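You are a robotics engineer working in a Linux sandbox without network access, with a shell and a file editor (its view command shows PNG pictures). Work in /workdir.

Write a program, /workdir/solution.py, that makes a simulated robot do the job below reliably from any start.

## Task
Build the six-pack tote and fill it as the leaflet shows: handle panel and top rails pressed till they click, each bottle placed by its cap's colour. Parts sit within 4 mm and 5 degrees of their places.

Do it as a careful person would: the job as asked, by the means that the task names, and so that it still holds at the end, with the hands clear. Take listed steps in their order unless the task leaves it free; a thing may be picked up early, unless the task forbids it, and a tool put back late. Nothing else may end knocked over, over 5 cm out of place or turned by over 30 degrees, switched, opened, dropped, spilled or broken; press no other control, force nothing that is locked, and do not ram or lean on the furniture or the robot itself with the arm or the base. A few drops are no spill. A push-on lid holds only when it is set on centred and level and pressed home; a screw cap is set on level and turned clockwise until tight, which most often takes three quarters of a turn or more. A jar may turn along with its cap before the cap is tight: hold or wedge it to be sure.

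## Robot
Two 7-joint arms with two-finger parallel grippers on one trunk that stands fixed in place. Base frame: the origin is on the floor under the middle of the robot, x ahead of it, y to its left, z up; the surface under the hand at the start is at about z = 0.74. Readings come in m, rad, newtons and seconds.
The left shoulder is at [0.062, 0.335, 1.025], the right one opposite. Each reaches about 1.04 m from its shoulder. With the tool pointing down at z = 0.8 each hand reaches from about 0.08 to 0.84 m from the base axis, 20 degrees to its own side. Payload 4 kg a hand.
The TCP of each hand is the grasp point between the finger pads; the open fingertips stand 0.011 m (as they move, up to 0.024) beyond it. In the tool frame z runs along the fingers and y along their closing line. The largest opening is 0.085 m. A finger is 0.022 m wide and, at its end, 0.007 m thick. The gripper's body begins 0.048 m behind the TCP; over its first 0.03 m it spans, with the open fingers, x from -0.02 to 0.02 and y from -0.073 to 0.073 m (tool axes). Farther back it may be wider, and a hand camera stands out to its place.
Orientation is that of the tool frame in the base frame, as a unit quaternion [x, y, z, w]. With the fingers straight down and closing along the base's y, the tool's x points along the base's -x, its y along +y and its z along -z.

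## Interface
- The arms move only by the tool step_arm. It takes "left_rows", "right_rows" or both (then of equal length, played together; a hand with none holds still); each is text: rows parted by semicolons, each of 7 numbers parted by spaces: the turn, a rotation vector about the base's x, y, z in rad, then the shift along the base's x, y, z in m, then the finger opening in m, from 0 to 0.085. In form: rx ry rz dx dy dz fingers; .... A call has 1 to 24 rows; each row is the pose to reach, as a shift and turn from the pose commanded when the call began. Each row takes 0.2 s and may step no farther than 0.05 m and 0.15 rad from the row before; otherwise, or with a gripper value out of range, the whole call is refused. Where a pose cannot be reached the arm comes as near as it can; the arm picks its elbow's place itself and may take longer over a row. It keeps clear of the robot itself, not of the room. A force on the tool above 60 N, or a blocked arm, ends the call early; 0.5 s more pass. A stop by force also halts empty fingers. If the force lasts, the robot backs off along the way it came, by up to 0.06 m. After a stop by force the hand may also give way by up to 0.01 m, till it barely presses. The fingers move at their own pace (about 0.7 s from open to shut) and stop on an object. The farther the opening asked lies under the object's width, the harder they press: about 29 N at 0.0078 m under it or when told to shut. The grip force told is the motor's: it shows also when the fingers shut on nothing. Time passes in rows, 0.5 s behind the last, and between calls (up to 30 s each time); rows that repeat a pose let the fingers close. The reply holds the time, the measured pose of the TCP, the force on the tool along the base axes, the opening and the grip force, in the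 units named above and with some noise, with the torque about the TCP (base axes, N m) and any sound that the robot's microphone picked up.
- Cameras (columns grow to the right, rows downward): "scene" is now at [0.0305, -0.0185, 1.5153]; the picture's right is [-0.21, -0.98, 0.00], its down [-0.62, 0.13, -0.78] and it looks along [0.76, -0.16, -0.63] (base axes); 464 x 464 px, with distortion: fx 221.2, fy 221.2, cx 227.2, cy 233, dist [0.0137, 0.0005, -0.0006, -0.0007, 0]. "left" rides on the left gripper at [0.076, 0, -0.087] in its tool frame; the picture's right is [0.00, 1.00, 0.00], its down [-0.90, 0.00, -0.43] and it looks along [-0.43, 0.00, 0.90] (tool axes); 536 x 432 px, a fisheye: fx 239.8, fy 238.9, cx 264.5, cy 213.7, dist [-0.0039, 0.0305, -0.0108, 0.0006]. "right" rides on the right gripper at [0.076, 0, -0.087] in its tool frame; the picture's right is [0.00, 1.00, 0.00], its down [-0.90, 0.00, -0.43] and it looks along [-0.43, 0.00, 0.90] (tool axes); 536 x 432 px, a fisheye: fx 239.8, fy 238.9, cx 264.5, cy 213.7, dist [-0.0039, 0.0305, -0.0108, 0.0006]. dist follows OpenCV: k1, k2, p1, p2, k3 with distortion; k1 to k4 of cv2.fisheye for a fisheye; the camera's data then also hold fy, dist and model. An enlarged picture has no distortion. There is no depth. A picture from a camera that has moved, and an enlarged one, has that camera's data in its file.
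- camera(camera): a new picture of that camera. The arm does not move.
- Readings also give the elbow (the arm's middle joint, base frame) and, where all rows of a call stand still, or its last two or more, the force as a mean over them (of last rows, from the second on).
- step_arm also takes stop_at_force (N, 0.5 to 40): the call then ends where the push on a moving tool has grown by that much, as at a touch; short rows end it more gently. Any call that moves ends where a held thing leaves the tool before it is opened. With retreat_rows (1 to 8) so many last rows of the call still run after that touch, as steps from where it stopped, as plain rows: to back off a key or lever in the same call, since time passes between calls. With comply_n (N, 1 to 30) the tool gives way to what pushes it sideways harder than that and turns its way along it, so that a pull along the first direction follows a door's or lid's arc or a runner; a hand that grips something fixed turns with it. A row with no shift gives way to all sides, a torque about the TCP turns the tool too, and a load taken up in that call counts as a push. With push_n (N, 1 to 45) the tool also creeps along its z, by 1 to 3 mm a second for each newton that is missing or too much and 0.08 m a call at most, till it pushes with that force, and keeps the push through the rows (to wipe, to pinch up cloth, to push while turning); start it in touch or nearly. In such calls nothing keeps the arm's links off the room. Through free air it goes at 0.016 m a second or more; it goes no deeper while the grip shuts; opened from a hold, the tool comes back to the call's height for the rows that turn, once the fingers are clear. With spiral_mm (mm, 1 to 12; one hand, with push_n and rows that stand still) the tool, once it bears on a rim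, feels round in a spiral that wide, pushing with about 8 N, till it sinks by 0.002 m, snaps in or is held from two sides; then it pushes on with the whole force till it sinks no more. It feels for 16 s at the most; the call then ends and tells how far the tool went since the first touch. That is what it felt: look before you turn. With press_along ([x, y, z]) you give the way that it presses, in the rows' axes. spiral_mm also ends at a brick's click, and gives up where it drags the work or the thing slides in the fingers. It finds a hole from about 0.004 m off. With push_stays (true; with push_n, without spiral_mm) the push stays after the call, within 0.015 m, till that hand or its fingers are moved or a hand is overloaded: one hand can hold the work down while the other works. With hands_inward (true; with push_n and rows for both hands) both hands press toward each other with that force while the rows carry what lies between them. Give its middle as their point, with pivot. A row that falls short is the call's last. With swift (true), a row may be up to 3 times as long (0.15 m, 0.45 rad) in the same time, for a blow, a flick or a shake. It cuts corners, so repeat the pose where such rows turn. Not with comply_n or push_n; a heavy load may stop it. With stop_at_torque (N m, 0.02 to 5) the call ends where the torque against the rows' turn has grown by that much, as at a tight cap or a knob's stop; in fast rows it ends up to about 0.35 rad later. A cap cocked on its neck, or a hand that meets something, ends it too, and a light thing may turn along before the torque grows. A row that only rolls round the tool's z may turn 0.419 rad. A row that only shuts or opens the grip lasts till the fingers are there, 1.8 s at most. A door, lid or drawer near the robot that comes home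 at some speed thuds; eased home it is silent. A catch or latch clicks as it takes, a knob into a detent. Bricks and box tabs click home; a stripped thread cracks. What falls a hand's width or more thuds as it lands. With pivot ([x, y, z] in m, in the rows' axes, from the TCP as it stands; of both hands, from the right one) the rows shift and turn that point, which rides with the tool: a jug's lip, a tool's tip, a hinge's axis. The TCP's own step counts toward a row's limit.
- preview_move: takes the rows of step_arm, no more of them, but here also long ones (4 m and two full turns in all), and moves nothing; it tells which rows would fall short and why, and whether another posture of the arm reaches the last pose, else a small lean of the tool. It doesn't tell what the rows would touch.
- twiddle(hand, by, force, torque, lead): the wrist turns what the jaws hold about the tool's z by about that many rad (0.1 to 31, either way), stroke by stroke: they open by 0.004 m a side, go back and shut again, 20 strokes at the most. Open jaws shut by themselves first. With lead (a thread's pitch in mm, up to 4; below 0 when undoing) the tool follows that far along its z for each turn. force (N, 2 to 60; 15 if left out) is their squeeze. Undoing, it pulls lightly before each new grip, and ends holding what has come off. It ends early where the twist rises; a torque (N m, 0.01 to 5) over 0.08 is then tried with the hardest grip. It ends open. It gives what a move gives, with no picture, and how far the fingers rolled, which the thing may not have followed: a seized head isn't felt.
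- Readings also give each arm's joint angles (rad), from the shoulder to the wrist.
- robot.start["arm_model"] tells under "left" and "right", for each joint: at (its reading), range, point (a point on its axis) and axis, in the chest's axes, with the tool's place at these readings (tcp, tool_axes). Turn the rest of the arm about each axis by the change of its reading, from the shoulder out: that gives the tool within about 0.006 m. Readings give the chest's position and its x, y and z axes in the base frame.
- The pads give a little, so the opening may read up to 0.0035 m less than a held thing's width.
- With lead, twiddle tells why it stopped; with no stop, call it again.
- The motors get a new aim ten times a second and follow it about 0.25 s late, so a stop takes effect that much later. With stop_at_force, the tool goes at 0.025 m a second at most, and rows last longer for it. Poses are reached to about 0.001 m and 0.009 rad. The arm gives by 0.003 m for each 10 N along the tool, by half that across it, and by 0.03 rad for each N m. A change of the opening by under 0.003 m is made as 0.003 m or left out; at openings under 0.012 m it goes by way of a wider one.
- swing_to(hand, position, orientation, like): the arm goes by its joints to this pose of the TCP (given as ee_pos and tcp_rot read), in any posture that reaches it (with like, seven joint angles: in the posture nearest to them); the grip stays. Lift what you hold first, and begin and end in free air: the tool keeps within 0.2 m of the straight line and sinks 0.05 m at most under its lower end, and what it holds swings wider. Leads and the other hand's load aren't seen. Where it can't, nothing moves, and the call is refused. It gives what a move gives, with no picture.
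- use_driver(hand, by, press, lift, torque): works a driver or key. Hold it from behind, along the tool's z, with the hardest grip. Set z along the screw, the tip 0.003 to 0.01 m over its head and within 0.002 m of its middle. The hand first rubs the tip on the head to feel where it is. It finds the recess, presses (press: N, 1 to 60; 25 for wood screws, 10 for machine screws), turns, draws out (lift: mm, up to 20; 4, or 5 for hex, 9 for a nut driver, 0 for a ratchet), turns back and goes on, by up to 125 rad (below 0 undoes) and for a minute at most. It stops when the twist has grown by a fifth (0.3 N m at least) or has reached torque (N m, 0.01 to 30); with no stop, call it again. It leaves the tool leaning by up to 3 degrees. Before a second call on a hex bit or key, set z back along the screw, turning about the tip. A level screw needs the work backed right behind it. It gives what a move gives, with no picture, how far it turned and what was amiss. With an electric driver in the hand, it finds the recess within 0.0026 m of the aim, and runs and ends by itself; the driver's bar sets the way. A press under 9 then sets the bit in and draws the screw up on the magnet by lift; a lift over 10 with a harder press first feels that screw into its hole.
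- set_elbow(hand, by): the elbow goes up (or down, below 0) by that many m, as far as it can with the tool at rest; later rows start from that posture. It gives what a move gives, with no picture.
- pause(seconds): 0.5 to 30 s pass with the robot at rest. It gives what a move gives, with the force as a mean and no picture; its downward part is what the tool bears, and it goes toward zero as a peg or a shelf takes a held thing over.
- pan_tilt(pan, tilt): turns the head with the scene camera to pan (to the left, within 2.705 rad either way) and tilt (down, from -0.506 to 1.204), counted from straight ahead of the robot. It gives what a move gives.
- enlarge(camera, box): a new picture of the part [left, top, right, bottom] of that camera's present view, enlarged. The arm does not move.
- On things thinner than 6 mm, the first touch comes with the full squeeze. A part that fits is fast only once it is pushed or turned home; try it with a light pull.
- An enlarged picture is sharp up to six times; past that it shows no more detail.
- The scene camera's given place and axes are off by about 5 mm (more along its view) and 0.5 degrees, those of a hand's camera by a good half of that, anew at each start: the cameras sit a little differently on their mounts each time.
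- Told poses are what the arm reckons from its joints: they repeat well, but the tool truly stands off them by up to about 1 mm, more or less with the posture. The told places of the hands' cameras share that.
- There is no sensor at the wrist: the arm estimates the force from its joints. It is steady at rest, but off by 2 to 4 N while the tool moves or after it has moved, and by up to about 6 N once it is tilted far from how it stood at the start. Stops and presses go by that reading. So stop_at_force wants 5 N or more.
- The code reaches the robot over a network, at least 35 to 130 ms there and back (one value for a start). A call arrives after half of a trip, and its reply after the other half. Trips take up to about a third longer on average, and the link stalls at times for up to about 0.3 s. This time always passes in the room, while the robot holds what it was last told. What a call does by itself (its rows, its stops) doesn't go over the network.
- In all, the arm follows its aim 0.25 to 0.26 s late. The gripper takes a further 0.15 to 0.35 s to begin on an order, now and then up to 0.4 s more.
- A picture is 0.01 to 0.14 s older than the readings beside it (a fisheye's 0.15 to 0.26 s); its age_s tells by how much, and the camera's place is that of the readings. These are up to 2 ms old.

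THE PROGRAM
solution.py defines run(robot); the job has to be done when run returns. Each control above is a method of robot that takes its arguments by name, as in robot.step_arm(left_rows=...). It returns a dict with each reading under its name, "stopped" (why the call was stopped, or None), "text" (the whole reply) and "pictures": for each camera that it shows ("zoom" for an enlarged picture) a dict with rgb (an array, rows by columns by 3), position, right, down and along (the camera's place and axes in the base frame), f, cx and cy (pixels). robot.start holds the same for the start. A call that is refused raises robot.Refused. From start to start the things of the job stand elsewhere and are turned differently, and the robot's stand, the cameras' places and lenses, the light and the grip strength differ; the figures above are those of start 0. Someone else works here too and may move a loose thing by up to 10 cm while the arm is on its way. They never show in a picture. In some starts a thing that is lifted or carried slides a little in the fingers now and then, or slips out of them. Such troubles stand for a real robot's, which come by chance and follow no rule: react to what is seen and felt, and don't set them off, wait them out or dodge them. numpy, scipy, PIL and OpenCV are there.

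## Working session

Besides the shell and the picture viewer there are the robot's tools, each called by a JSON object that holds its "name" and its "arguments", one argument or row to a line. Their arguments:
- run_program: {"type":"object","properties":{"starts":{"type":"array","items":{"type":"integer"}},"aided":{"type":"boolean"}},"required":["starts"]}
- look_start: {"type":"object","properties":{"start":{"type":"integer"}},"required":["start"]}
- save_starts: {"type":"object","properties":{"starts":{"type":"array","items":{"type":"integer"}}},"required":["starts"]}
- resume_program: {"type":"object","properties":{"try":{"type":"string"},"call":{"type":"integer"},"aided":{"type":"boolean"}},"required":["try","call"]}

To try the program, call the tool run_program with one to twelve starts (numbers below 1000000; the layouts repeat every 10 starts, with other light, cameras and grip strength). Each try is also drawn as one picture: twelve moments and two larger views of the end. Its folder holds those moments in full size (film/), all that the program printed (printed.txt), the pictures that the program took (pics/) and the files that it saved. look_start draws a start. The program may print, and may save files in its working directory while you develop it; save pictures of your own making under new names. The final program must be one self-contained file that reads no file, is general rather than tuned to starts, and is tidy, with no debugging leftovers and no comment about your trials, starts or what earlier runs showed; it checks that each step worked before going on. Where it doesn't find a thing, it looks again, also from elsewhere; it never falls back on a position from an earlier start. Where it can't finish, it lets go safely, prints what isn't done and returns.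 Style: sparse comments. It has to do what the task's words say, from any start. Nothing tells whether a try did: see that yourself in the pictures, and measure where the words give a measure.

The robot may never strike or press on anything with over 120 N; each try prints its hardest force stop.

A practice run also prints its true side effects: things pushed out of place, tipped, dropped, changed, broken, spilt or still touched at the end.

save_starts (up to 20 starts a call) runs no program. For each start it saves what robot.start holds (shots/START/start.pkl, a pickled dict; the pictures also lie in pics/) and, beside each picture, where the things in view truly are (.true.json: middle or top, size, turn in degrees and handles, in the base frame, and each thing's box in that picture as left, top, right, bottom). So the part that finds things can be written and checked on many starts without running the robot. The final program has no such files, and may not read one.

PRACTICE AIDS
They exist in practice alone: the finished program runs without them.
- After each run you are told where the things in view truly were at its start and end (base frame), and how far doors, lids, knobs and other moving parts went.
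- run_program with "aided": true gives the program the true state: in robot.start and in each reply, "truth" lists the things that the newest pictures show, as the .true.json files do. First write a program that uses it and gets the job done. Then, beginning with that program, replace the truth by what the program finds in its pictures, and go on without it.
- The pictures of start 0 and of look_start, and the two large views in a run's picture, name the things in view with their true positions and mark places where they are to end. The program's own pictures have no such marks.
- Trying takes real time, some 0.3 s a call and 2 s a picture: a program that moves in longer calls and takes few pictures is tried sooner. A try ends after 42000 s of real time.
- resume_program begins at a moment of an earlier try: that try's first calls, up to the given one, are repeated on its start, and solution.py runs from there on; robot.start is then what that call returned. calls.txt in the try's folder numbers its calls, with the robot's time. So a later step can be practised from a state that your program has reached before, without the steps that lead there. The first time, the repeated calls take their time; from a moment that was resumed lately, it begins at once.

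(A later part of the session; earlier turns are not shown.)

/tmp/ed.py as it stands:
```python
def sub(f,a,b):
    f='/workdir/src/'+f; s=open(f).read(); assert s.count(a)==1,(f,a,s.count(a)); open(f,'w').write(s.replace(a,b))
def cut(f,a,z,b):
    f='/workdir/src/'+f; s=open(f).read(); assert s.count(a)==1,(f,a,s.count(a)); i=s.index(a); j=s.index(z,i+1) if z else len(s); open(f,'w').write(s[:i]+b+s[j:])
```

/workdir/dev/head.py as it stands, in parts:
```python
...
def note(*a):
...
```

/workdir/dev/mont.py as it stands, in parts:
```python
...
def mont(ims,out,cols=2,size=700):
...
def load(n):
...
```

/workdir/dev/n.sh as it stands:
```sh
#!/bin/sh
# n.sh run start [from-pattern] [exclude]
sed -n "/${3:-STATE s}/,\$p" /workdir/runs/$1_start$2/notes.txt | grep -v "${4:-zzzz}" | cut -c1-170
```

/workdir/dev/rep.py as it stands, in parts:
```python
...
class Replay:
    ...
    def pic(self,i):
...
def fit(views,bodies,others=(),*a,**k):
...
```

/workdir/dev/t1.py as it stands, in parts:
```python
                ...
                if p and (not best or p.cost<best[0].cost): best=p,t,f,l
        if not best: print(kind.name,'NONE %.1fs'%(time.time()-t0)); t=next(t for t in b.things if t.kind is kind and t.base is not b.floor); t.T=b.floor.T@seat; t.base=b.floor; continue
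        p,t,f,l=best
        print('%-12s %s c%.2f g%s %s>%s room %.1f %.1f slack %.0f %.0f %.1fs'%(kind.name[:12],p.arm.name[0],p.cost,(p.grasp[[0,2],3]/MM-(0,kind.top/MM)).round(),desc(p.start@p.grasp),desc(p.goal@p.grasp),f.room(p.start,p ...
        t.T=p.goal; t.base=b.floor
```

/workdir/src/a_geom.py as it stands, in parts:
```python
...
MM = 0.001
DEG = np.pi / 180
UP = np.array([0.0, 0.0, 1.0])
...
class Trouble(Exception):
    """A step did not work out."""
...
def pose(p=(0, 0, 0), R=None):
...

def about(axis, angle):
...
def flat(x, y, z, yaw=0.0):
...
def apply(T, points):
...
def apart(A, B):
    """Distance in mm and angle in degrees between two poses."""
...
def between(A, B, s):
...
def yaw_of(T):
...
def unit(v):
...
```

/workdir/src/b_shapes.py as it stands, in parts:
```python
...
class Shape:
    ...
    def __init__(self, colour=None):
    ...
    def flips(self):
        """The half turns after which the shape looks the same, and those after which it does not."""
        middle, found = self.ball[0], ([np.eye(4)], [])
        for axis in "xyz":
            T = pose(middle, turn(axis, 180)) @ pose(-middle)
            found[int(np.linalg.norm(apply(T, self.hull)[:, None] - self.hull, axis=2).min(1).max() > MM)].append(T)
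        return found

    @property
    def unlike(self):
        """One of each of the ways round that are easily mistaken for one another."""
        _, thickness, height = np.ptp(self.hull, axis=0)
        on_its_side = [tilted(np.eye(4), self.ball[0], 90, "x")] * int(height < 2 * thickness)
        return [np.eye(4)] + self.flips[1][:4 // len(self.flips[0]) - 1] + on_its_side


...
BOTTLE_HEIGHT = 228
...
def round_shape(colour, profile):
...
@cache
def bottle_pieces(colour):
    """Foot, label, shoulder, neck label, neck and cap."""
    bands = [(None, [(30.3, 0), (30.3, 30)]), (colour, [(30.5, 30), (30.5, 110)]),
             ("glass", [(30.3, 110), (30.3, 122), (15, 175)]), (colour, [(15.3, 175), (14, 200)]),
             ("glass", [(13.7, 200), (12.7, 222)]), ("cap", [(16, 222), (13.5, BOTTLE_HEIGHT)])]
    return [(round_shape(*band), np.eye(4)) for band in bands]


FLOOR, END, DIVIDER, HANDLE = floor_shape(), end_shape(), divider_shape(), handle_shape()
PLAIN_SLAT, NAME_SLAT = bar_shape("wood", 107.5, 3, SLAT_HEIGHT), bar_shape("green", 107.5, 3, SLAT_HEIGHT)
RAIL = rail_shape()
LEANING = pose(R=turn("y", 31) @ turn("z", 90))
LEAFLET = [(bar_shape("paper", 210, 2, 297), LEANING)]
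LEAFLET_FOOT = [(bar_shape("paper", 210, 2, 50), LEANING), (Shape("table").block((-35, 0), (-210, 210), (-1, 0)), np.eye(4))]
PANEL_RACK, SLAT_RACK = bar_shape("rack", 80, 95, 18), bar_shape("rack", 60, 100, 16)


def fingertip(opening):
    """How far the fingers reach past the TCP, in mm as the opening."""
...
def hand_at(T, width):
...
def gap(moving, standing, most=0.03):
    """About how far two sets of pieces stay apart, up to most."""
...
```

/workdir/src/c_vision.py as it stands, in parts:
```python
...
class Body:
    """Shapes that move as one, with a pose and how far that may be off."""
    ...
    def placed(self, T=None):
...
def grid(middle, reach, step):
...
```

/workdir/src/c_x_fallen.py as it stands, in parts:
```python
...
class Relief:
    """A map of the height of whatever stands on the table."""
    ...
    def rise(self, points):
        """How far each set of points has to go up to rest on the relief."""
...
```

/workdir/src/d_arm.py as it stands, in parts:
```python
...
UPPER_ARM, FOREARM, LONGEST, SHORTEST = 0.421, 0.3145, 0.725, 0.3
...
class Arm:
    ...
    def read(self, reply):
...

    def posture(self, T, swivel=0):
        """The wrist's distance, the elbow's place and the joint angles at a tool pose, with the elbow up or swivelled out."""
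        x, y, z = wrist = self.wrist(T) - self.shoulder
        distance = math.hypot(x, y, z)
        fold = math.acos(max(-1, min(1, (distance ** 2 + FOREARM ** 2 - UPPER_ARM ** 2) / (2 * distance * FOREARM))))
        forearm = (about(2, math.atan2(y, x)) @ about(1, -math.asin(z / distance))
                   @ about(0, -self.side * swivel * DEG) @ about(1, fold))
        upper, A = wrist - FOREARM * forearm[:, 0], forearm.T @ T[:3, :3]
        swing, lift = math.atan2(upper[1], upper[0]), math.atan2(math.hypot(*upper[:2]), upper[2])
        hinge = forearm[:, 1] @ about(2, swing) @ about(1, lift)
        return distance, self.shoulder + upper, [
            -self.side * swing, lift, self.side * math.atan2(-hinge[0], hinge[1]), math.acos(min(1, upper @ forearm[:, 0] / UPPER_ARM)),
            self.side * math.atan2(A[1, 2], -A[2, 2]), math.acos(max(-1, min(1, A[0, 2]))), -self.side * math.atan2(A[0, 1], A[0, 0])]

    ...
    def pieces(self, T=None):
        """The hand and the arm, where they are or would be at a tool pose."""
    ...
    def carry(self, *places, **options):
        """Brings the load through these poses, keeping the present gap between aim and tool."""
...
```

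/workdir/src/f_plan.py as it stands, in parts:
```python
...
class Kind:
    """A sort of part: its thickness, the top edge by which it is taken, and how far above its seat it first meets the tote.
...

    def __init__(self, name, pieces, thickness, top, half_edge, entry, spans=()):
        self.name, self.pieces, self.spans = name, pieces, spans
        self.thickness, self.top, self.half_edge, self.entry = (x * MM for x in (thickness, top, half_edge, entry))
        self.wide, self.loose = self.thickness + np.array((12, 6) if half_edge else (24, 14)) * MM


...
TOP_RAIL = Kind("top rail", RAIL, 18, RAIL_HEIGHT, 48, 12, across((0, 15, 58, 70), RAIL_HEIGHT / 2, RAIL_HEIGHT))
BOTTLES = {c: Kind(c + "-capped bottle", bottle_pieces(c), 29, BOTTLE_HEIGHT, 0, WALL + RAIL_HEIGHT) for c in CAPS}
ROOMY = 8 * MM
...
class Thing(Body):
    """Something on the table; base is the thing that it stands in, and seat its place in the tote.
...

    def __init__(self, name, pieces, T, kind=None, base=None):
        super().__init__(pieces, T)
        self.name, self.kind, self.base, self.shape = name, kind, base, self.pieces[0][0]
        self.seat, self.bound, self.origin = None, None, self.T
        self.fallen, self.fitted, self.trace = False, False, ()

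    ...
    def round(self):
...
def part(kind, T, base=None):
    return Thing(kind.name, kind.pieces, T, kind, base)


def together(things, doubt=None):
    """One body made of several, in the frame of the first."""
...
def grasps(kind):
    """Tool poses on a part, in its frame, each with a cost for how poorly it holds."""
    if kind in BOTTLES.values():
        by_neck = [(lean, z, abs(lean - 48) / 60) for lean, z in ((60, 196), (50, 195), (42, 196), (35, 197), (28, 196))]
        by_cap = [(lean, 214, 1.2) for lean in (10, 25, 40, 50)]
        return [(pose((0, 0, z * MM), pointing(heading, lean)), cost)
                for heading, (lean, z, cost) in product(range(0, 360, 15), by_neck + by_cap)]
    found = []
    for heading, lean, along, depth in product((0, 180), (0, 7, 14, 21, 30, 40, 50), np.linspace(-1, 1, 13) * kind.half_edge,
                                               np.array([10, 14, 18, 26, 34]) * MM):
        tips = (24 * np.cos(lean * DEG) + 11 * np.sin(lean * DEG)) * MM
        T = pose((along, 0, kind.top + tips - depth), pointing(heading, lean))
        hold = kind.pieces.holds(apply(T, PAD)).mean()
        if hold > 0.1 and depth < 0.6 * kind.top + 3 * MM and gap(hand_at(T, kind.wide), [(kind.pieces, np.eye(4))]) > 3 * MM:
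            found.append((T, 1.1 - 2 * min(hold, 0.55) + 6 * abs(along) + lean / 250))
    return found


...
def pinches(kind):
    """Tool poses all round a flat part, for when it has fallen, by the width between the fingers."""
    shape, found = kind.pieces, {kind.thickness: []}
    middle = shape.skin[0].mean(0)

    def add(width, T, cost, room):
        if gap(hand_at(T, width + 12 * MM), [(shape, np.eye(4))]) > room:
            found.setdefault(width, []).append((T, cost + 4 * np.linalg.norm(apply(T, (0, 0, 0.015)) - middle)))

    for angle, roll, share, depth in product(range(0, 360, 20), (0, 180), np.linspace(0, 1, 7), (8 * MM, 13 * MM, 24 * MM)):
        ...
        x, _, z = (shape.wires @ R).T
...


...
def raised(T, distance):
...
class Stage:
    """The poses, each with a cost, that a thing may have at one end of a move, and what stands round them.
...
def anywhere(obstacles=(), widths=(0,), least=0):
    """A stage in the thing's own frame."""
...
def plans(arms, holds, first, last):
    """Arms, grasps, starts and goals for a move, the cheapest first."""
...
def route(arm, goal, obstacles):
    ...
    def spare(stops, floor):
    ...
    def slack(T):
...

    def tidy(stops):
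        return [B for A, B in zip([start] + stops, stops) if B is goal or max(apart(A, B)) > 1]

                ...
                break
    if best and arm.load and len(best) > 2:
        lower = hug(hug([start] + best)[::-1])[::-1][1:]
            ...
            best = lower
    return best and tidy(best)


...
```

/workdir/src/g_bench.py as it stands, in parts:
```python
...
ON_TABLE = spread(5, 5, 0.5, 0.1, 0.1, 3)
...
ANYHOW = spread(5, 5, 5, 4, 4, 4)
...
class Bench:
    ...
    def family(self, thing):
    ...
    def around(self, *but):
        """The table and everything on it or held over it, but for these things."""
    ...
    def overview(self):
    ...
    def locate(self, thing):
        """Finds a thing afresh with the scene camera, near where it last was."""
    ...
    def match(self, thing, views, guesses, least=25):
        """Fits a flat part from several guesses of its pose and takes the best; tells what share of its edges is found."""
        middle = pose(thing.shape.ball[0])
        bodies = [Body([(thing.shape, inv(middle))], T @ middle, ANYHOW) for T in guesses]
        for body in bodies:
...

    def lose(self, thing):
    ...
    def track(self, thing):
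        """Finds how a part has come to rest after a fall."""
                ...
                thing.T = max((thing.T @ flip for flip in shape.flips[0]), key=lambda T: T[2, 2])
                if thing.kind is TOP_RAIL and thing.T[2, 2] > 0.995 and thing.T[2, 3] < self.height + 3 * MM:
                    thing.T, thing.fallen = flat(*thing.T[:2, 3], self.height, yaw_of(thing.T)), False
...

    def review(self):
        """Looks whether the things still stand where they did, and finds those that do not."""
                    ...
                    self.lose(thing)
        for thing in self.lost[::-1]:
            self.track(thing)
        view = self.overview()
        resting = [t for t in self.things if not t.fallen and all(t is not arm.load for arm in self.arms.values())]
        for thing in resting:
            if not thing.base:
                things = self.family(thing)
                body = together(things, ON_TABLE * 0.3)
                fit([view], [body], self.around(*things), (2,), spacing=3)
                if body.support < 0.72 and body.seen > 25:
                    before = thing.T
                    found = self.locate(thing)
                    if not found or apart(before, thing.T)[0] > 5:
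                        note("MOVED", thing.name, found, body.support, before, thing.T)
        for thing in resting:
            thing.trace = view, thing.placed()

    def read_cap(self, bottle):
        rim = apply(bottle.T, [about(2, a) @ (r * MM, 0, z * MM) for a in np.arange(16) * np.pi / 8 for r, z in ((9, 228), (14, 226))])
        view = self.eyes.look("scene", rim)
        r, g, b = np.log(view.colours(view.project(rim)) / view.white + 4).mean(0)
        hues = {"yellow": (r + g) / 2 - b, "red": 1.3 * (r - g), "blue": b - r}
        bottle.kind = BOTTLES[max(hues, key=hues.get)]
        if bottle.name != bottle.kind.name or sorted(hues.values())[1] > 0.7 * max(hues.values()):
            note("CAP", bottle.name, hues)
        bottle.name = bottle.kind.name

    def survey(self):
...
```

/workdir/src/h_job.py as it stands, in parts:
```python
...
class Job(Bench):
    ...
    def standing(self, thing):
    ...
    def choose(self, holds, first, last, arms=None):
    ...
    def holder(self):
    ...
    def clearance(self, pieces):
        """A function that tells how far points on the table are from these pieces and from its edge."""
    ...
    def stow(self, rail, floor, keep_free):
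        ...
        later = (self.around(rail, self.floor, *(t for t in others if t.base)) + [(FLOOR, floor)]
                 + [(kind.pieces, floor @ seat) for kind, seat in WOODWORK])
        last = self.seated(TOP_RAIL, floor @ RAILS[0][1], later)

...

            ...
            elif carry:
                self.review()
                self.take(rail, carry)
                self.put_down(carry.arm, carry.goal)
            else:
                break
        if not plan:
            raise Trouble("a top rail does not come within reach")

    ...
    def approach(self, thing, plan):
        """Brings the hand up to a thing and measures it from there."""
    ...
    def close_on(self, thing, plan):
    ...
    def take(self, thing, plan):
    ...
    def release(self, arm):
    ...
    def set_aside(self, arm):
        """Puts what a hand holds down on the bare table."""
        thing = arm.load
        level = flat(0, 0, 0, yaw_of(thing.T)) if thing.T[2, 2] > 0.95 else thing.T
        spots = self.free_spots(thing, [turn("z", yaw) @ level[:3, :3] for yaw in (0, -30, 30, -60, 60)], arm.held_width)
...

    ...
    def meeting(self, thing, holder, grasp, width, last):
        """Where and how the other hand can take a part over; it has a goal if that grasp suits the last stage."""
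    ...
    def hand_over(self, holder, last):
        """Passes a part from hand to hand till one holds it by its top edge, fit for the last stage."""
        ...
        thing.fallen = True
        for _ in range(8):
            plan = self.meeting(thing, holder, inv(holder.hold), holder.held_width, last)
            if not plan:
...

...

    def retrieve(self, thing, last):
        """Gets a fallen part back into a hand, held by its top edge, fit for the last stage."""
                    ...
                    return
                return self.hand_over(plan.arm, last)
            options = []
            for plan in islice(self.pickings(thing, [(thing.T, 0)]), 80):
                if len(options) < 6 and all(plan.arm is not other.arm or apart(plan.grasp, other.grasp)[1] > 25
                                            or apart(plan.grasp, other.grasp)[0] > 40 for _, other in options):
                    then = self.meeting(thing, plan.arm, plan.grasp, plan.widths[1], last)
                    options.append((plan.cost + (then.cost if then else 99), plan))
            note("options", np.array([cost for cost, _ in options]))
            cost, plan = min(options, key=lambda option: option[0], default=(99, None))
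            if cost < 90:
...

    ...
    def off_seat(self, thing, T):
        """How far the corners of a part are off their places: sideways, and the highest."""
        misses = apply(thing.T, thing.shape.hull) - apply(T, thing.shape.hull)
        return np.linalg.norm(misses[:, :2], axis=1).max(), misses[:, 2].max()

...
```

```bash
cd /workdir && cat /tmp/t.py; cat dev/top.py dev/rep.py dev/off.py dev/mont.py; ls runs | tail -30; dev/n.sh 023 69 "STATE t1" | head -30
```

```text
exec(open('/workdir/dev/r3.py').read())
for arg in ('023_start69:t1','023_start65:t7'):
    F,job,call,r=state(arg); upgrade(job)
    thing=[t for t in job.things if t.fallen][0]
    n=145 if '69' in arg else 476
    rep=[x[2] for x in r.all[:n] if 'left_ee_pos' in x[2]]
    k=max(i for i,x in enumerate(r.all[:n]) if 'right_gripper_width' in x[2] and x[2]['right_grasp_force']<5)
    arm=job.arms['right']; arm.read(r.all[k+1][2]); arm.load=thing; arm.hold=inv(arm.T)@thing.T; arm.held_width=arm.width; arm.opening=0
    for a in job.arms.values(): a.read(rep[-1]); a.aim=a.T
    print(show(arm.T),show(thing.T),'slack',arm.slack(arm.T),arm.swivel(arm.T),'room',gap(hand_at(arm.T,arm.width),job.around(thing)),gap(thing.placed(),job.around(thing)))
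    pickle.dump(0,open('/tmp/x','wb'))
    if '69' in arg:
        kind,seat=job.missing()[0]; goal=shifted(job.floor.T@seat,(kind.entry+.02)*UP)@inv(arm.hold)
    else: goal=pose(np.array([654.4,-9.4,949.2])*MM,Rotation.from_euler('xyz',[97.31,54.9,-175.32],degrees=True).as_matrix())
    print(' goal',show(goal),arm.slack(goal),arm.twist(arm.T),arm.twist(goal))
    print(np.round([arm.slack(T) for T in arm.way(arm.T,goal,np.linspace(0,1,12))],3))
    print(route(arm,goal,job.around(thing)+job.arms['left'].pieces()))
exec(open('/workdir/dev/rep.py').read())
COL={'wood':(120,180,220),'green':(60,140,40),'rack':(40,70,110),'paper':(230,230,230),'red':(40,40,220),'yellow':(0,220,240),'blue':(220,90,30),'glass':(20,40,60),'None':(150,150,150)}
def top(pieces,rim=None,s=560,extra=()):
    im=np.full((int(.85*s),int(1.5*s),3),255,np.uint8)
    P=lambda p:np.round(np.c_[(0.62-np.asarray(p)[:,1])*s,(1.2-np.asarray(p)[:,0])*s]).astype(np.int32)
    if rim is not None: cv2.fillConvexPoly(im,P(rim),(200,190,170))
    for x in np.arange(.4,1.21,.1): cv2.line(im,(0,int((1.2-x)*s)),(im.shape[1],int((1.2-x)*s)),(220,220,220)); cv2.putText(im,'%.1f'%x,(0,int((1.2-x)*s)),0,.4,0)
    for y in np.arange(-.8,.61,.1): cv2.line(im,(int((.62-y)*s),0),(int((.62-y)*s),im.shape[0]),(220,220,220)); cv2.putText(im,'%.1f'%y,(int((.62-y)*s),im.shape[0]-3),0,.35,0)
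    L=[(apply(T,c),sh.colour) for sh,T in pieces for c in sh.corners]
    for c,col in sorted(L,key=lambda l:l[0][:,2].max()):
        h=cv2.convexHull(P(c)); cv2.fillConvexPoly(im,h,COL.get(str(col),(150,150,150))); cv2.polylines(im,[h],True,(0,0,0),1)
    return im
class Stub:
    def __init__(self,start): self.start=start
def world(folder,cls=None):
    w=pickle.load(open(folder+'/world.pkl','rb')); st=pickle.load(open(folder+'/log.pkl','rb'))['start']
    b=(cls or Bench)(Stub(st)); b.rim,b.height=w['rim'],w['height']
    b.table=Shape().solid([(*c/MM,z) for c in b.rim for z in (-40,0)])
    kinds={k.name:k for k in [END_PANEL,CROSS_DIVIDER,HANDLE_PANEL,PLAIN,NAMED,TOP_RAIL,*BOTTLES.values()]}
    shapes={'floor':FLOOR,'leaflet':LEAFLET,'panel rack':PANEL_RACK,'slat rack':SLAT_RACK}
    b.things=[part(kinds[n],T) if n in kinds else Thing(n,shapes[n],T) for n,T,_ in w['things']]
    for t,(_,_,i) in zip(b.things,w['things']): t.base=None if i is None else b.things[i]
    b.floor,b.leaflet=b.things[:2]
    g=grid(np.array([.8,0]),.96,.012); g=np.c_[g,np.full(len(g),b.height)]; b.top=g[b.on_table(g,.01)]
    for a in b.arms.values(): a.T=a.aim=a.rest; a.elbow=a.posture(a.T)[1]
    return b
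def views_at(folder,job,calls):
    r=Replay(folder); out=[]
    for c in calls:
        n,kw,rep=r.all[c-1]
        if not rep['pictures']: continue
        for i in range(c-1,-1,-1):
            if 'left_ee_pos' in r.all[i][2]:
                for a in job.arms.values(): l,a.load=a.load,None; a.read(r.all[i][2]); a.load=l
                break
        cam=kw['camera']
        bl=[p for name,a in job.arms.items() for p in a.pieces() if name!=cam or p[0] is not CAMERA]
        out.append(View(r.pic(c-1),cam,job.eyes.mount[cam],job.eyes.white[cam],bl))
    return out
def crop(v,pts,m=14,size=600,marks=()):
    p=v.project(pts); c=p.mean(0); h=np.ptp(p,axis=0).max()/2+m; s=size/2/h
    M=np.array([[s,0,size/2-s*c[0]],[0,s,size/2-s*c[1]]])
    im=cv2.warpAffine(np.clip(v.picture['rgb'][...,::-1]*1.3/v.white.mean(),0,255).astype(np.uint8),M,(size,size),flags=cv2.INTER_CUBIC)
    for q in marks:
        u=v.project(q)@M[:,:2].T+M[:,2]
        for x in u: cv2.circle(im,tuple(np.round(x).astype(int)),2,(0,255,0),-1)
    return im
# replay harness: exec(open('dev/rep.py').read()); robot=Replay('runs/..'); then call job code
exec(open('/workdir/dev/off.py').read())
exec(open('/workdir/dev/head.py').read())
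import os
class Done(BaseException): pass
class Replay:
    class Refused(Exception): pass
    def __init__(self,folder,upto=1e9):
        d=pickle.load(open(folder+'/log.pkl','rb')); self.start,self.all=d['start'],d['log']; self.log=[]; self.t=0; self.upto=upto
        self.files=[f for f in sorted(glob.glob(folder+'/pics/*.png'),key=lambda f:int(os.path.basename(f).split('_')[0])) if not os.path.basename(f).startswith('000')]
        k=max(len(self.files)-sum(len(r['pictures']) for _,_,r in self.all),0); self.file_of={}
        for i,(n,kw,r) in enumerate(self.all):
            for c in r['pictures']:
                self.file_of[i,c]=self.files[k] if k<len(self.files) else None; k+=1
        _rec[0]=self
    def pic(self,i):
        c,p=list(self.all[i][2]['pictures'].items())[0]; return dict(p,rgb=cv2.imread(self.file_of[i,c])[...,::-1].copy())
    def __getattr__(self,name):
        def call(**kw):
            i=len(self.log)
            if i>=min(len(self.all),self.upto): raise Done()
            n,k,r=self.all[i]
            if n!=name: print('DIVERGED at',i,n,name); raise Done()
            self.log.append(n); self.t=r.get('t',self.t); r=dict(r); r['pictures']={c:self.pic(i) for c in r['pictures']}
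            return r
        return call
FITS=[]
_fit=fit
def fit(views,bodies,others=(),*a,**k):
    pre=[b.T.copy() for b in bodies]; vpre=[v.T.copy() for v in views]; r=_fit(views,bodies,others,*a,**k)
    FITS.append(dict(call=len(_rec[0].log),views=views,bodies=[Body(b.pieces,b.T,b.doubt) for b in bodies],pre=pre,vpre=vpre,others=list(others),a=a,k=k,support=[(round(float(b.support),2),b.seen) for b in bodies])); del FITS[:-14]
    return r
def drawfit(f,s=2):
    return [draw(v,f['bodies'],f['others'],s,1/v.white.mean()) for v in f['views']]
exec(open('/workdir/dev/m1.py').read())
import pickle,glob,time
for f in sorted(glob.glob('/workdir/src/[a-y]_*.py')): exec(compile(open(f).read(),f,'exec'))
exec(open('/workdir/dev/mont.py').read().split("if __name__")[0])
np.set_printoptions(precision=3,suppress=True,linewidth=200)
def L(n): return pickle.load(open(n+'.pkl','rb'))
def tool(d,h): return pose(d['state'][h+'_ee_pos'],Rotation.from_quat(d['state'][h+'_tcp_rot']).as_matrix())
def V(n,mount=np.zeros(6)):
    d=L(n); bl=[(gripper_shape(int(1000*d["state"][h+"_gripper_width"])),tool(d,h)) for h in HANDS]
    v=View(d['pic'],d['cam'],mount,blockers=bl); v.d=d; return v
def draw(view,bodies,others=(),s=2,gain=1.2):
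    im=cv2.resize(np.clip(view.picture['rgb'][...,::-1]*gain,0,255).astype(np.uint8),None,fx=s,fy=s,interpolation=cv2.INTER_CUBIC)
    obs=[p for b in bodies for p in b.placed()]+list(others)
    for b in bodies:
        e=Edges(b,view,obs,1.5,7)
        if not e.count: continue
        ok=((np.abs(e.steps)<1.5*np.hypot(.6,.3*e.scale)[:,None])*e.strength).max(1)>.25
        for p,o in zip(e.pixels,ok): cv2.circle(im,tuple(np.round(((p+.5)*s-.5)*8).astype(int)),10,(0,255,0) if o else (0,0,255),-1,cv2.LINE_AA,3)
    return im
def residuals(views,body,others=(),minn=3):
    """per model edge: mean outward residual in mm"""
    for shape,T in body.placed():
        E=np.array(shape.edges); out={}
        for v in views:
            e=Edges(body,v,body.placed()+list(others),1.5,4)
            if not e.count: continue
            P=apply(inv(T),e.points)
            w=e.strength*np.exp(-.5*(e.steps/(1.0*e.scale[:,None]))**2); k=w.argmax(1); r=e.steps[np.arange(e.count),k]/e.scale; ok=w.max(1)>.25
            for i,(a,b,n1,n2) in enumerate(E):
                t=np.clip((P-a)@(b-a)/np.sum((b-a)**2),0,1); on=(np.linalg.norm(a+t[:,None]*(b-a)-P,axis=1)<1e-5)&ok
                if on.sum()>=minn: out.setdefault(i,[]).append('%+.2f(%d)'%(np.median(r[on]),on.sum()))
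        for i in sorted(out): print(np.round(E[i,0]/MM,1),np.round(E[i,1]/MM,1),' '.join(out[i]))
def show(T): return '[%.1f %.1f %.1f] rpy %s'%(*(T[:3,3]/MM),np.round(Rotation.from_matrix(T[:3,:3]).as_euler('xyz',degrees=True),2))
import sys,pickle,cv2,numpy as np
def mont(ims,out,cols=2,size=700):
    t=[]
    for im in ims:
        s=size/max(im.shape[:2]); im=cv2.resize(im,None,fx=s,fy=s,interpolation=cv2.INTER_CUBIC if s>1 else cv2.INTER_AREA)
        t.append(im)
    H=max(i.shape[0] for i in t); W=max(i.shape[1] for i in t)
    t=[cv2.copyMakeBorder(i,0,H-i.shape[0],0,W-i.shape[1],cv2.BORDER_CONSTANT) for i in t]
    while len(t)%cols: t.append(t[0]*0)
    cv2.imwrite(out,np.vstack([np.hstack(t[i:i+cols]) for i in range(0,len(t),cols)]))
def load(n):
    if n.endswith('.png') or n.endswith('.jpg'): return cv2.imread(n)
    return np.ascontiguousarray(pickle.load(open(n+'.pkl','rb'))['pic']['rgb'][...,::-1])
if __name__=='__main__':
    mont([load(n) for n in sys.argv[4:]],sys.argv[1],int(sys.argv[2]),int(sys.argv[3]))
019_start37
019_start38
019_start39
020_start40
020_start41
020_start42
020_start43
020_start44
020_start45
020_start46
020_start47
020_start48
020_start49
021_start39
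022_start50
022_start51
022_start52
022_start53
022_start54
022_start55
022_start56
022_start57
023_start60
023_start61
023_start62
023_start63
023_start64
023_start65
023_start67
023_start69
 134  240 STATE t1
 135  240 DIRECT right 1.05
 139  258 match end panel 0.97 286 [149.  85.  83.  49.] 0 [692.2 118.3 808.6|31.99 -0.25 -2.82]
 139  258 approach end panel 0.97 0.97 [-0.06 -0.26 -1.   -0.1   0.1   0.03]
 142  263 took 12.00 29.30 [ 0.31  0.1   0.18 -0.04  0.33  0.26]
 145  265 match end panel 0.97 225 [117.  75.  72.  44.] 0 [692.9 117.6 838.6|32.48 -0.36 -3.18]
 145  265 gauge [ 0.47  0.04  0.17  0.49 -0.28 -0.25]
 145  265 AGAIN the right arm has no free way
 145  265 AGAIN the right arm has no free way
 145  265 AGAIN the right arm has no free way
 145  265 Traceback (most recent call last):
  File "solution.py", line 2463, in run
    try: main(rec)
         ~~~~^^^^^
  File "solution.py", line 2500, in main
    job.persist(job.fit_next); job.done = len(job.steps) - len(job.missing()); save_state(job, job.done)
    ~~~~~~~~~~~^^^^^^^^^^^^^^
  File "solution.py", line 2557, in persist
    return _persist(self, once)
  File "solution.py", line 2424, in persist
    return step()
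  File "solution.py", line 2554, in once
    if len(seen) > 2 and len(set(seen[-3:])) == 1: raise RuntimeError('gave up: ' + seen[-1])
                                                   ^^^^^^^^^^^^^^^^^^^^^^^^^^^^^^^^^^^^^^^^^^
RuntimeError: gave up: the right arm has no free way
```

```bash
cd /workdir && cat > /tmp/e1.py <<'EOF'
exec(open('/tmp/ed.py').read())
cut('d_arm.py','    def posture(self, T, swivel=0):','        upper, A = wrist', '''    def forearm(self, wrist, swivel):
        """The forearm's axes for a place of the wrist."""
        x, y, z = wrist - self.shoulder
        distance = math.hypot(x, y, z)
        fold = math.acos(max(-1, min(1, (distance ** 2 + FOREARM ** 2 - UPPER_ARM ** 2) / (2 * distance * FOREARM))))
        return about(2, math.atan2(y, x)) @ about(1, -math.asin(z / distance)) @ about(0, -self.side * swivel * DEG) @ about(1, fold)

    def tool(self, wrist, roll, bend, spin, swivel=0):
        """The tool pose for a place of the wrist and its three angles."""
        R = self.forearm(wrist, swivel) @ about(0, self.side * roll) @ about(1, np.pi / 2 + bend) @ about(2, np.pi + self.side * spin)
        return pose(wrist + self.hand_length * R[:, 2], R)

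    def posture(self, T, swivel=0):
        """The wrist's distance, the elbow's place and the joint angles at a tool pose, with the elbow up or swivelled out."""
        wrist, forearm = self.wrist(T) - self.shoulder, self.forearm(self.wrist(T), swivel)
''')
sub('d_arm.py','return distance, self.shoulder + upper, [','return math.hypot(*wrist), self.shoulder + upper, [')
sub('f_plan.py','''    def tidy(stops):''','''    def by_joints():
        """Ways on which the wrist's joints turn evenly, for where a straight one would leave their range."""
        rng = np.random.default_rng(0)
        for lift in np.linspace(0, 0.3, 60):
            swivel = max(swivels)
            a, b = (np.r_[arm.wrist(T), arm.posture(T, swivel)[2][4:]] for T in (start, goal))
            a, b, c, d = a, *(q + np.r_[lift * (UP - rng.random() * unit(q[:3] - arm.shoulder)), 0, 0, 0] for q in (a, b)), b
            middle = (b + c) / 2 + lift * rng.normal(size=6) * (0.3, 0.3, 0.1, 1, 1, 1)
            steps = [q for p, r in zip((a, b, middle, c), (b, middle, c, d))
                     for q in np.linspace(p, r, int(np.abs(r - p) @ (5, 5, 5, 1.5, 1.5, 0.7)) + 2)[1:]]
            yield [arm.tool(q[:3], *q[3:], swivel) for q in steps[:-1]] + [goal]

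    def tidy(stops):''')
sub('f_plan.py','''    if best and arm.load and len(best) > 2:''','''    if not best:
        return next((tidy(stops) for stops in by_joints() if spare([start] + tidy(stops), 0.6 * plenty) > 0.6 * plenty), None)
    if arm.load and len(best) > 2:''')
sub('f_plan.py','return best and tidy(best)','return tidy(best)')
EOF
python3 /tmp/e1.py && sed -i 's/    print(route(arm,goal,job.around(thing)+job.arms\[.left.\].pieces()))/    t0=time.time(); R=route(arm,goal,job.around(thing)+job.arms["left"].pieces()); print(time.time()-t0, apart(arm.tool(arm.wrist(goal),*arm.posture(goal)[2][4:]),goal)); [print("   ",show(T),round(arm.slack(T),3)) for T in R or []]/' /tmp/t.py && python3 /tmp/t.py
```

```text
[691.3 88.9 885.4] rpy [-148.05   -0.39   -3.21] [694.1 142.5 800.1] rpy [32.09 -0.32 -2.9 ] slack 0.038246897850698125 0 room 0.029440763064584968 0.009985086050190658
 goal [626.3 -32.0 888.0] rpy [179.86  -0.2  179.23] 0.022553966819087393 -25.57098672937869 151.38501926658796
[ 0.04 -0.   -0.03 -0.06 -0.07 -0.07 -0.06 -0.04 -0.02  0.01  0.04  0.02]
1.7310400009155273 (np.float64(2.51720271671433e-13), np.float64(2.225243835563807e-14))
    [681.2 84.7 972.7] rpy [-146.08   -4.46   -3.3 ] 0.049
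    [625.7 68.7 960.5] rpy [-157.08  -14.23   27.87] 0.068
    [576.0 49.8 953.9] rpy [-168.78  -16.5    62.08] 0.085
    [532.8 28.9 952.1] rpy [-176.83  -13.05   96.44] 0.1
    [566.2 -7.8 955.3] rpy [175.35  -5.58 138.5 ] 0.089
    [600.8 -45.4 962.6] rpy [178.32   2.61 179.2 ] 0.022
    [626.3 -32.0 888.0] rpy [179.86  -0.2  179.23] 0.023
[713.2 -141.6 854.1] rpy [-180.     -0.34   -0.8 ] [647.9 -106.5 838.0] rpy [90.45 -0.03 -0.61] slack 0.03253296462344324 0 room 0.01798810905939231 0.00770721690820875
 goal [654.4 -9.4 949.2] rpy [  97.31   54.9  -175.32] 0.07029901642074447 -17.383272608641164 -95.91257578174326
[ 0.03 -0.01 -0.04 -0.07 -0.09 -0.09 -0.08 -0.06 -0.02  0.02  0.06  0.07]
1.384728193283081 (np.float64(2.6528369001977745e-13), np.float64(8.938685162958611e-15))
    [701.0 -145.2 895.9] rpy [-179.61   -1.58   -0.81] 0.042
    [634.7 -118.7 875.1] rpy [-170.93   12.32  -14.13] 0.065
    [590.4 -87.2 875.4] rpy [-166.29   27.54  -27.61] 0.082
    [572.0 -57.4 891.4] rpy [-166.37   43.28  -42.97] 0.079
    [556.1 -22.0 927.6] rpy [176.22  60.26 -73.9 ] 0.076
    [570.6 -4.4 966.2] rpy [ 131.15   65.33 -130.64] 0.073
    [610.0 -10.7 998.3] rpy [  97.11   52.61 -175.48] 0.07
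    [654.4 -9.4 949.2] rpy [  97.31   54.9  -175.32] 0.07
```

```bash
cd /workdir && for f in runs/0{19,20,21,22,23}_*/notes.txt; do n=$(grep -c " took " $f); d=$(grep " DROP " $f | cut -c1-90 | tr '\n' ';'); echo "$(dirname $f | cut -c6-) took=$n $d"; done; grep -h "down " runs/019_start31/notes.txt | tail -8; python3 - <<'EOF'
import pickle,numpy as np
d=pickle.load(open('/workdir/runs/019_start31/log.pkl','rb'))
for i,(n,k,r) in list(enumerate(d['log']))[-75:-30]:
    if 'left_ft_force' in r: print(i+1,n,round(r['t']),np.round(r['left_ft_force'],1),np.round(r['right_ft_force'],1),r['left_gripper_width'],r['right_gripper_width'],np.round(r['right_ee_pos'],3))
EOF
```

```text
019_start30 took=4  157  272 DROP end panel [612.1 -27.7 908.0|0.12 0.08 5.17] 0.00;
019_start31 took=22 
019_start32 took=5  182  314 DROP divider [609.0 -156.4 906.1|0.26 0.10 -5.53] 0.00;
019_start33 took=1   60  103 DROP top rail [570.1 -327.2 766.8|-0.01 -0.01 75.16] 0.00;
019_start34 took=18 
019_start35 took=23 
019_start36 took=21 
019_start37 took=9 
019_start38 took=1   62  102 DROP top rail [586.3 -194.3 770.8|-0.01 -0.01 74.01] 0.00;
019_start39 took=9 
020_start40 took=3 
020_start41 took=3 
020_start42 took=3 
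020_start43 took=3 
020_start44 took=2 
020_start45 took=14 
020_start46 took=4 
020_start47 took=3 
020_start48 took=3 
020_start49 took=3 
021_start39 took=3 
022_start50 took=3 
022_start51 took=13 
022_start52 took=6 
022_start53 took=5 
022_start54 took=6 
022_start55 took=11 
022_start56 took=5  243  468 DROP end panel [720.0 87.2 790.8|-0.03 -0.16 -3.14] 3.10;
022_start57 took=3 
023_start60 took=7 
023_start61 took=13  218  356 DROP divider [653.0 -84.6 894.1|-0.11 0.21 7.08] 0.00; 375  623 DROP handle panel [648.8 27.3 901.1|0.37 19.54 -31.98] 0.00;
023_start62 took=0 
023_start63 took=7 
023_start64 took=8 
023_start65 took=8 
023_start67 took=6 
023_start69 took=4 
 664 1051 down None [ 0.76 -0.36  1.34  0.14 -0.35 -0.06] [-1.7 -0.2  1.7]
 720 1134 down None [ 0.21  0.19  1.97 -0.16 -0.48 -0.2 ] [-0.4 -1.4  3. ]
 780 1227 down None [ 0.31 -1.3   0.72 -0.26 -0.03  0.25] [-0.4  0.8  1.3]
 822 1294 down None [ 0.22  1.05  0.27  0.1   0.02 -0.13] [0.3 1.9 1.5]
 865 1361 down None [-0.43 -0.09  0.22  0.1   0.1   0.19] [0.6 1.  3.5]
 905 1430 down None [-0.06 -0.9   0.31 -0.19 -0.    0.17] [ 1.2 -1.5  4.4]
 947 1501 down None [ 0.79  0.83  0.57  0.23 -0.18  0.13] [-1.2  0.9  3.2]
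1025 1649 down None [ 0.69  0.62 -0.09  0.14 -0.14  0.27] [0.9 0.9 1. ]
966 step_arm 1537 [-0.1  1.3  1.4] [2.6 0.4 2.6] 0.0537 0.0429 [ 0.4  -0.6   1.15]
967 step_arm 1538 [0.  2.2 2. ] [2.6 0.5 2.5] 0.0537 0.0429 [ 0.4  -0.6   1.15]
968 step_arm 1539 [ 0.1  2.  -0.2] [3.2 0.1 2.1] 0.0537 0.0429 [ 0.4  -0.6   1.15]
969 step_arm 1544 [-1.3  0.5 -0.9] [2.8 0.2 1. ] 0.0537 0.0429 [ 0.4  -0.6   1.15]
970 step_arm 1544 [-1.4  0.5 -0.8] [2.8 0.1 1. ] 0.0537 0.0429 [ 0.4  -0.6   1.15]
971 swing_to 1550 [-1.5  1.3 -0.3] [3.2 0.5 2.9] 0.0537 0.0429 [ 0.4  -0.6   1.15]
974 step_arm 1552 [-1.6  1.3 -0.3] [3.1 0.5 2.7] 0.0537 0.0429 [ 0.4  -0.6   1.15]
975 step_arm 1556 [-0.3  0.9 -0.9] [2.6 1.3 2.3] 0.0537 0.0429 [ 0.4  -0.6   1.15]
976 step_arm 1557 [-0.2  0.7  1. ] [ 2.9 -0.3  2. ] 0.0537 0.0429 [ 0.4  -0.6   1.15]
977 step_arm 1559 [1.1 1.  0.1] [ 3.  -0.1  1.9] 0.0537 0.0429 [ 0.4  -0.6   1.15]
978 step_arm 1560 [ 0.9  1.1 -1.3] [ 2.8 -0.2  1.7] 0.0537 0.0429 [ 0.4  -0.6   1.15]
979 step_arm 1564 [-1.5  1.1  0.4] [ 2.  -0.8  1.8] 0.0537 0.0429 [ 0.4  -0.6   1.15]
980 step_arm 1565 [-1.   0.9  0.3] [ 2.1 -0.7  1.7] 0.0537 0.0429 [ 0.4  -0.6   1.15]
981 swing_to 1570 [-0.8  1.   0.4] [ 3.9  0.8 -1.3] 0.0537 0.0429 [ 0.4  -0.6   1.15]
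984 step_arm 1572 [-0.9  1.   0.4] [ 3.9  0.7 -1.3] 0.0537 0.0429 [ 0.4  -0.6   1.15]
985 step_arm 1577 [ 1.2  1.8 -0.5] [3.1 0.6 0.3] 0.0537 0.0429 [ 0.4  -0.6   1.15]
986 step_arm 1578 [-0.4  1.9  0.4] [3.3 0.3 0.5] 0.0537 0.0429 [ 0.4   -0.6    1.151]
987 step_arm 1578 [0.7 2.8 0.6] [3.5 0.4 0.4] 0.0537 0.0429 [ 0.4  -0.6   1.15]
988 step_arm 1580 [0.  2.8 2.2] [2.3 0.1 0.1] 0.0537 0.0429 [ 0.4  -0.6   1.15]
989 step_arm 1584 [-0.2 -0.4 -0.8] [2.7 0.  0.2] 0.0537 0.0429 [ 0.4  -0.6   1.15]
990 step_arm 1585 [-0.2 -0.5 -0.8] [2.7 0.  0.2] 0.0537 0.0429 [ 0.4  -0.6   1.15]
991 swing_to 1590 [-0.3  0.4 -0.5] [2.7 0.1 0. ] 0.0537 0.0429 [ 0.4  -0.6   1.15]
994 step_arm 1592 [-0.3  0.4 -0.5] [ 2.8  0.1 -0.1] 0.0537 0.0429 [ 0.4  -0.6   1.15]
995 step_arm 1596 [-0.3  1.1  1.1] [2.5 1.1 1.2] 0.0537 0.0429 [ 0.4  -0.6   1.15]
996 step_arm 1597 [0.3 1.3 0.5] [2.  0.9 0.8] 0.0537 0.0429 [ 0.4  -0.6   1.15]
997 set_elbow 1598 [0.1 1.2 0.1] [2.  1.  0.8] 0.0537 0.0429 [ 0.4  -0.6   1.15]
1000 step_arm 1600 [0.8 2.1 1.6] [2.2 1.1 0.8] 0.0537 0.0429 [ 0.4  -0.6   1.15]
1001 step_arm 1602 [1.5 1.5 0.3] [2.  1.  0.7] 0.0537 0.0429 [ 0.4  -0.6   1.15]
1002 step_arm 1604 [1.  2.  0.2] [2.2 1.  0.8] 0.0299 0.0429 [ 0.4  -0.6   1.15]
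1003 step_arm 1605 [ 0.3  1.7 -6.8] [2.1 1.  0.8] 0.0299 0.0429 [ 0.4  -0.6   1.15]
1004 step_arm 1609 [-0.4  1.2 -6.5] [2.3 2.  0.1] 0.0299 0.0429 [ 0.4  -0.6   1.15]
1005 step_arm 1612 [ 1.1  0.1 -6.1] [3.3 0.7 2. ] 0.0299 0.0429 [ 0.4  -0.6   1.15]
1006 step_arm 1615 [ 0.8  2.  -5.9] [4.1 1.8 0.1] 0.0299 0.0429 [ 0.4  -0.6   1.15]
1007 step_arm 1617 [ 0.4  1.9 -4.6] [4.3 2.3 0.6] 0.0299 0.0429 [ 0.4  -0.6   1.15]
1008 step_arm 1623 [ 0.8  0.1 -5. ] [4.  1.9 1.6] 0.0299 0.0429 [ 0.551 -0.324  0.914]
1009 set_elbow 1625 [ 0.5  0.6 -5.8] [ 6.5  0.9 -0.9] 0.0299 0.0429 [ 0.55  -0.324  0.914]
```

```bash
cd /workdir && cat > /tmp/e2.py <<'EOF'
exec(open('/tmp/ed.py').read())
cut('b_shapes.py','@cache\ndef bottle_pieces','FLOOR, END, DIVIDER, HANDLE =','''@cache
def bottle_pieces(colour):
    """Foot, label, shoulder, neck label, neck and cap."""
    bands = [(None, [(30.3, 0), (30.3, 30)]), (colour, [(30.5, 30), (30.5, 110)]),
             ("glass", [(30.3, 110), (30.3, 122), (15, 175)]), (colour, [(15.3, 175), (14, 200)]),
             ("glass", [(13.7, 200), (12.7, 222)]), ("cap", [(16, 222), (13.5, BOTTLE_HEIGHT)])]
    return [(round_shape(*band), np.eye(4)) for band in bands]


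def bottle_shape(colour):
    """A bottle in one piece, whose skin counts only where it is coloured."""
    s = round_shape(colour, [(30.4, 0), (30.4, 122), (15, 175), (13.5, BOTTLE_HEIGHT)])
    points, normals = s.skin
    s.skin = points, normals * (np.digitize(points[:, 2:] / MM, (30, 110, 175, 200, 222)) % 2)
    return s


''')
sub('f_plan.py','''    def __init__(self, name, pieces, thickness, top, half_edge, entry, spans=()):
        self.name, self.pieces, self.spans = name, pieces, spans''','''    def __init__(self, name, shape, thickness, top, half_edge, entry, spans=()):
        self.name, self.shape, self.spans = name, shape, spans''')
sub('f_plan.py','Kind(c + "-capped bottle", bottle_pieces(c),','Kind(c + "-capped bottle", bottle_shape(c),')
sub('f_plan.py','''    def __init__(self, name, pieces, T, kind=None, base=None):
        super().__init__(pieces, T)
        self.name, self.kind, self.base, self.shape = name, kind, base, self.pieces[0][0]
''','''    def __init__(self, name, pieces, T, kind=None, base=None):
        super().__init__(pieces, T)
        self.name, self.kind, self.base = name, kind, base
''')
sub('f_plan.py','''    @property
    def away(self):''','''    @property
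    def shape(self):
        return self.kind.shape if self.kind else self.pieces[0][0]

    @property
    def away(self):''')
sub('f_plan.py','return Thing(kind.name, kind.pieces, T, kind, base)','return Thing(kind.name, bottle_pieces(kind.shape.colour) if kind in BOTTLES.values() else kind.shape, T, kind, base)')
sub('f_plan.py','hold = kind.pieces.holds','hold = kind.shape.holds')
sub('f_plan.py','[(kind.pieces, np.eye(4))]','[(kind.shape, np.eye(4))]')
sub('f_plan.py','shape, found = kind.pieces,','shape, found = kind.shape,')
sub('h_job.py','[(kind.pieces, floor @ seat)','[(kind.shape, floor @ seat)')
sub('h_job.py','''        misses = apply(thing.T, thing.shape.hull) - apply(T, thing.shape.hull)
''','''        corners = thing.pieces[0][0].hull
        misses = apply(thing.T, corners) - apply(T, corners)
''')
sub('g_bench.py','''"""Fits a flat part from''','''"""Fits a part from''')
sub('g_bench.py','Body([(thing.shape, inv(middle))], T @ middle, ANYHOW)','Body(thing.placed(inv(middle)), T @ middle, ANYHOW * (1, 1, 1, 1, 1, 0.001 if thing.round else 1))')
sub('g_bench.py','''                if thing.kind is TOP_RAIL and thing.T[2, 2] > 0.995 and thing.T[2, 3] < self.height + 3 * MM:''',
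'''                if (thing.kind is TOP_RAIL or thing.round) and thing.T[2, 2] > 0.995 and thing.T[2, 3] < self.height + 4 * MM:''')
sub('g_bench.py','''        bottle.name = bottle.kind.name
''','''        bottle.name, bottle.pieces = bottle.kind.name, bottle_pieces(bottle.shape.colour)
''')
cut('g_bench.py','''        for thing in self.lost[::-1]:
            self.track(thing)''','    def read_cap','''        view = self.overview()
        for thing in self.at_rest():
            if not thing.base:
                things = self.family(thing)
                body = together(things, ON_TABLE * 0.3)
                fit([view], [body], self.around(*things), (2,), spacing=3)
                if body.support < 0.72 and body.seen > 25:
                    before = thing.T
                    found = self.locate(thing)
                    if not found or apart(before, thing.T)[0] > 5:
                        note("MOVED", thing.name, found, body.support, before, thing.T)
                    if not found and thing.kind and body.support < 0.4:
                        self.lose(thing)
        for thing in self.lost[:]:
            self.track(thing)
        for thing in self.at_rest():
            thing.trace = thing.trace if thing.origin is None else (view, thing.placed())

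    def at_rest(self):
        return [t for t in self.things if not t.fallen and all(t is not arm.load for arm in self.arms.values())]

''')
sub('g_bench.py','thing.trace = thing.trace if thing.origin is None else (view, thing.placed())','thing.origin, thing.trace = thing.T, (view, thing.placed())')
sub('h_job.py','''    def retrieve(self, thing, last):''','''    def stand_up(self, bottle):
        """Raises a bottle that has fallen over by its neck, with its foot on the table."""
        known, axis = self.around(bottle), bottle.T[:3, 2]
        relief, hinge = Relief(known, self.height), unit(np.cross(axis, UP))

        def way(step):
            for share in np.linspace(0, 1, 10)[1:]:
                turned = Rotation.from_rotvec(share * math.acos(axis[2]) * hinge).as_matrix()
                T = pose(bottle.T[:3, 3] + share * step, turned @ bottle.T[:3, :3])
                yield raised(T, relief.rise(apply(T, bottle.shape.wires)[None])[0] + 2 * MM)

        clear, steps = self.clearance(known[:-1]), np.c_[grid(np.zeros(2), 0.18, 0.03), np.zeros(169)]
        steps = [step for step in steps if clear(bottle.T[:3, 3] + step) > 0.045 and step @ axis >= 2 * abs(step @ hinge)]
        for step in sorted(steps, key=lambda step: np.linalg.norm(step) + 3 * max(bottle.T[0, 3] + step[0] - 0.75, 0))[:12]:
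            poses = list(way(step))
            upright = Stage([(poses[-1], 0)], known, [bottle.kind.wide], 0.03)
            for plan in islice(self.plans(grasps(bottle.kind), self.standing(bottle), upright), 12):
                if all(plan.arm.slack(T @ plan.grasp) > 0 and gap(hand_at(T @ plan.grasp, 0.03), known) > 2 * MM for T in poses):
                    note("STAND", plan.arm.name, plan.cost, step / MM, bottle.T @ plan.grasp)
                    self.approach(bottle, plan)
                    self.close_on(bottle, plan)
                    plan.arm.carry(*[between(bottle.T @ inv(plan.start), np.eye(4), s) @ T for s, T in zip(np.linspace(0, 1, 9), poses)], speed=0.012)
                    plan.arm.carry(raised(poses[-1], -3 * MM), speed=0.003, stop_at_force=6)
                    self.release(plan.arm)
                    bottle.origin = bottle.T
                    return self.lose(bottle)
        raise Trouble(f"the {bottle.name} lies where no hand gets at it")

    def retrieve(self, thing, last):''')
sub('h_job.py','''            self.review()
            plan = self.choose(grasps(thing.kind), self.standing(thing), last)
''','''            self.review()
            if thing.round and thing.T[2, 2] < 0.9:
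                self.stand_up(thing)
                continue
            plan = self.choose(grasps(thing.kind), self.standing(thing), last)
''')
sub('h_job.py','''                return self.hand_over(plan.arm, last)
            options = []''','''                return self.hand_over(plan.arm, last)
            if thing.round:
                plan = self.choose(grasps(thing.kind), self.standing(thing), anywhere())
                if not plan:
                    break
                self.take(thing, plan)
                self.set_aside(plan.arm)
                continue
            options = []''')
sub('h_job.py','''        for _ in range(8):
            plan = self.meeting(thing, holder, inv(holder.hold), holder.held_width, last)''','''        for _ in range(8):
            plan = not thing.round and self.meeting(thing, holder, inv(holder.hold), holder.held_width, last)''')
sub('h_job.py','''        level = flat(0, 0, 0, yaw_of(thing.T)) if thing.T[2, 2] > 0.95 else thing.T''','''        level = flat(0, 0, 0, yaw_of(thing.T)) if thing.T[2, 2] > 0.95 or thing.round else thing.T''')
EOF
python3 /tmp/e2.py; grep -n "kind.pieces\|\.pieces\[0\]" src/*.py; ls runs/019_start31/pics | tail -5; python3 - <<'EOF'
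exec(open('/workdir/dev/rep.py').read())
r=Replay('/workdir/runs/019_start31')
notes=open('/workdir/runs/019_start31/notes.txt').read().splitlines()
c=[int(l.split()[0]) for l in notes if 'approach name slat' in l]
ims=[]
for k in c:
    for i in range(k-3,k):
        if r.all[i][2]['pictures']: ims.append(r.pic(i)['rgb'][...,::-1].copy())
mont(ims,'/tmp/m.png',2,536)
EOF
```

```text
src/f_plan.py:46:        return self.kind.shape if self.kind else self.pieces[0][0]
src/h_job.py:611:        corners = thing.pieces[0][0].hull
996_zoom.png
997_left.json
997_left.png
998_right.json
998_right.png
```

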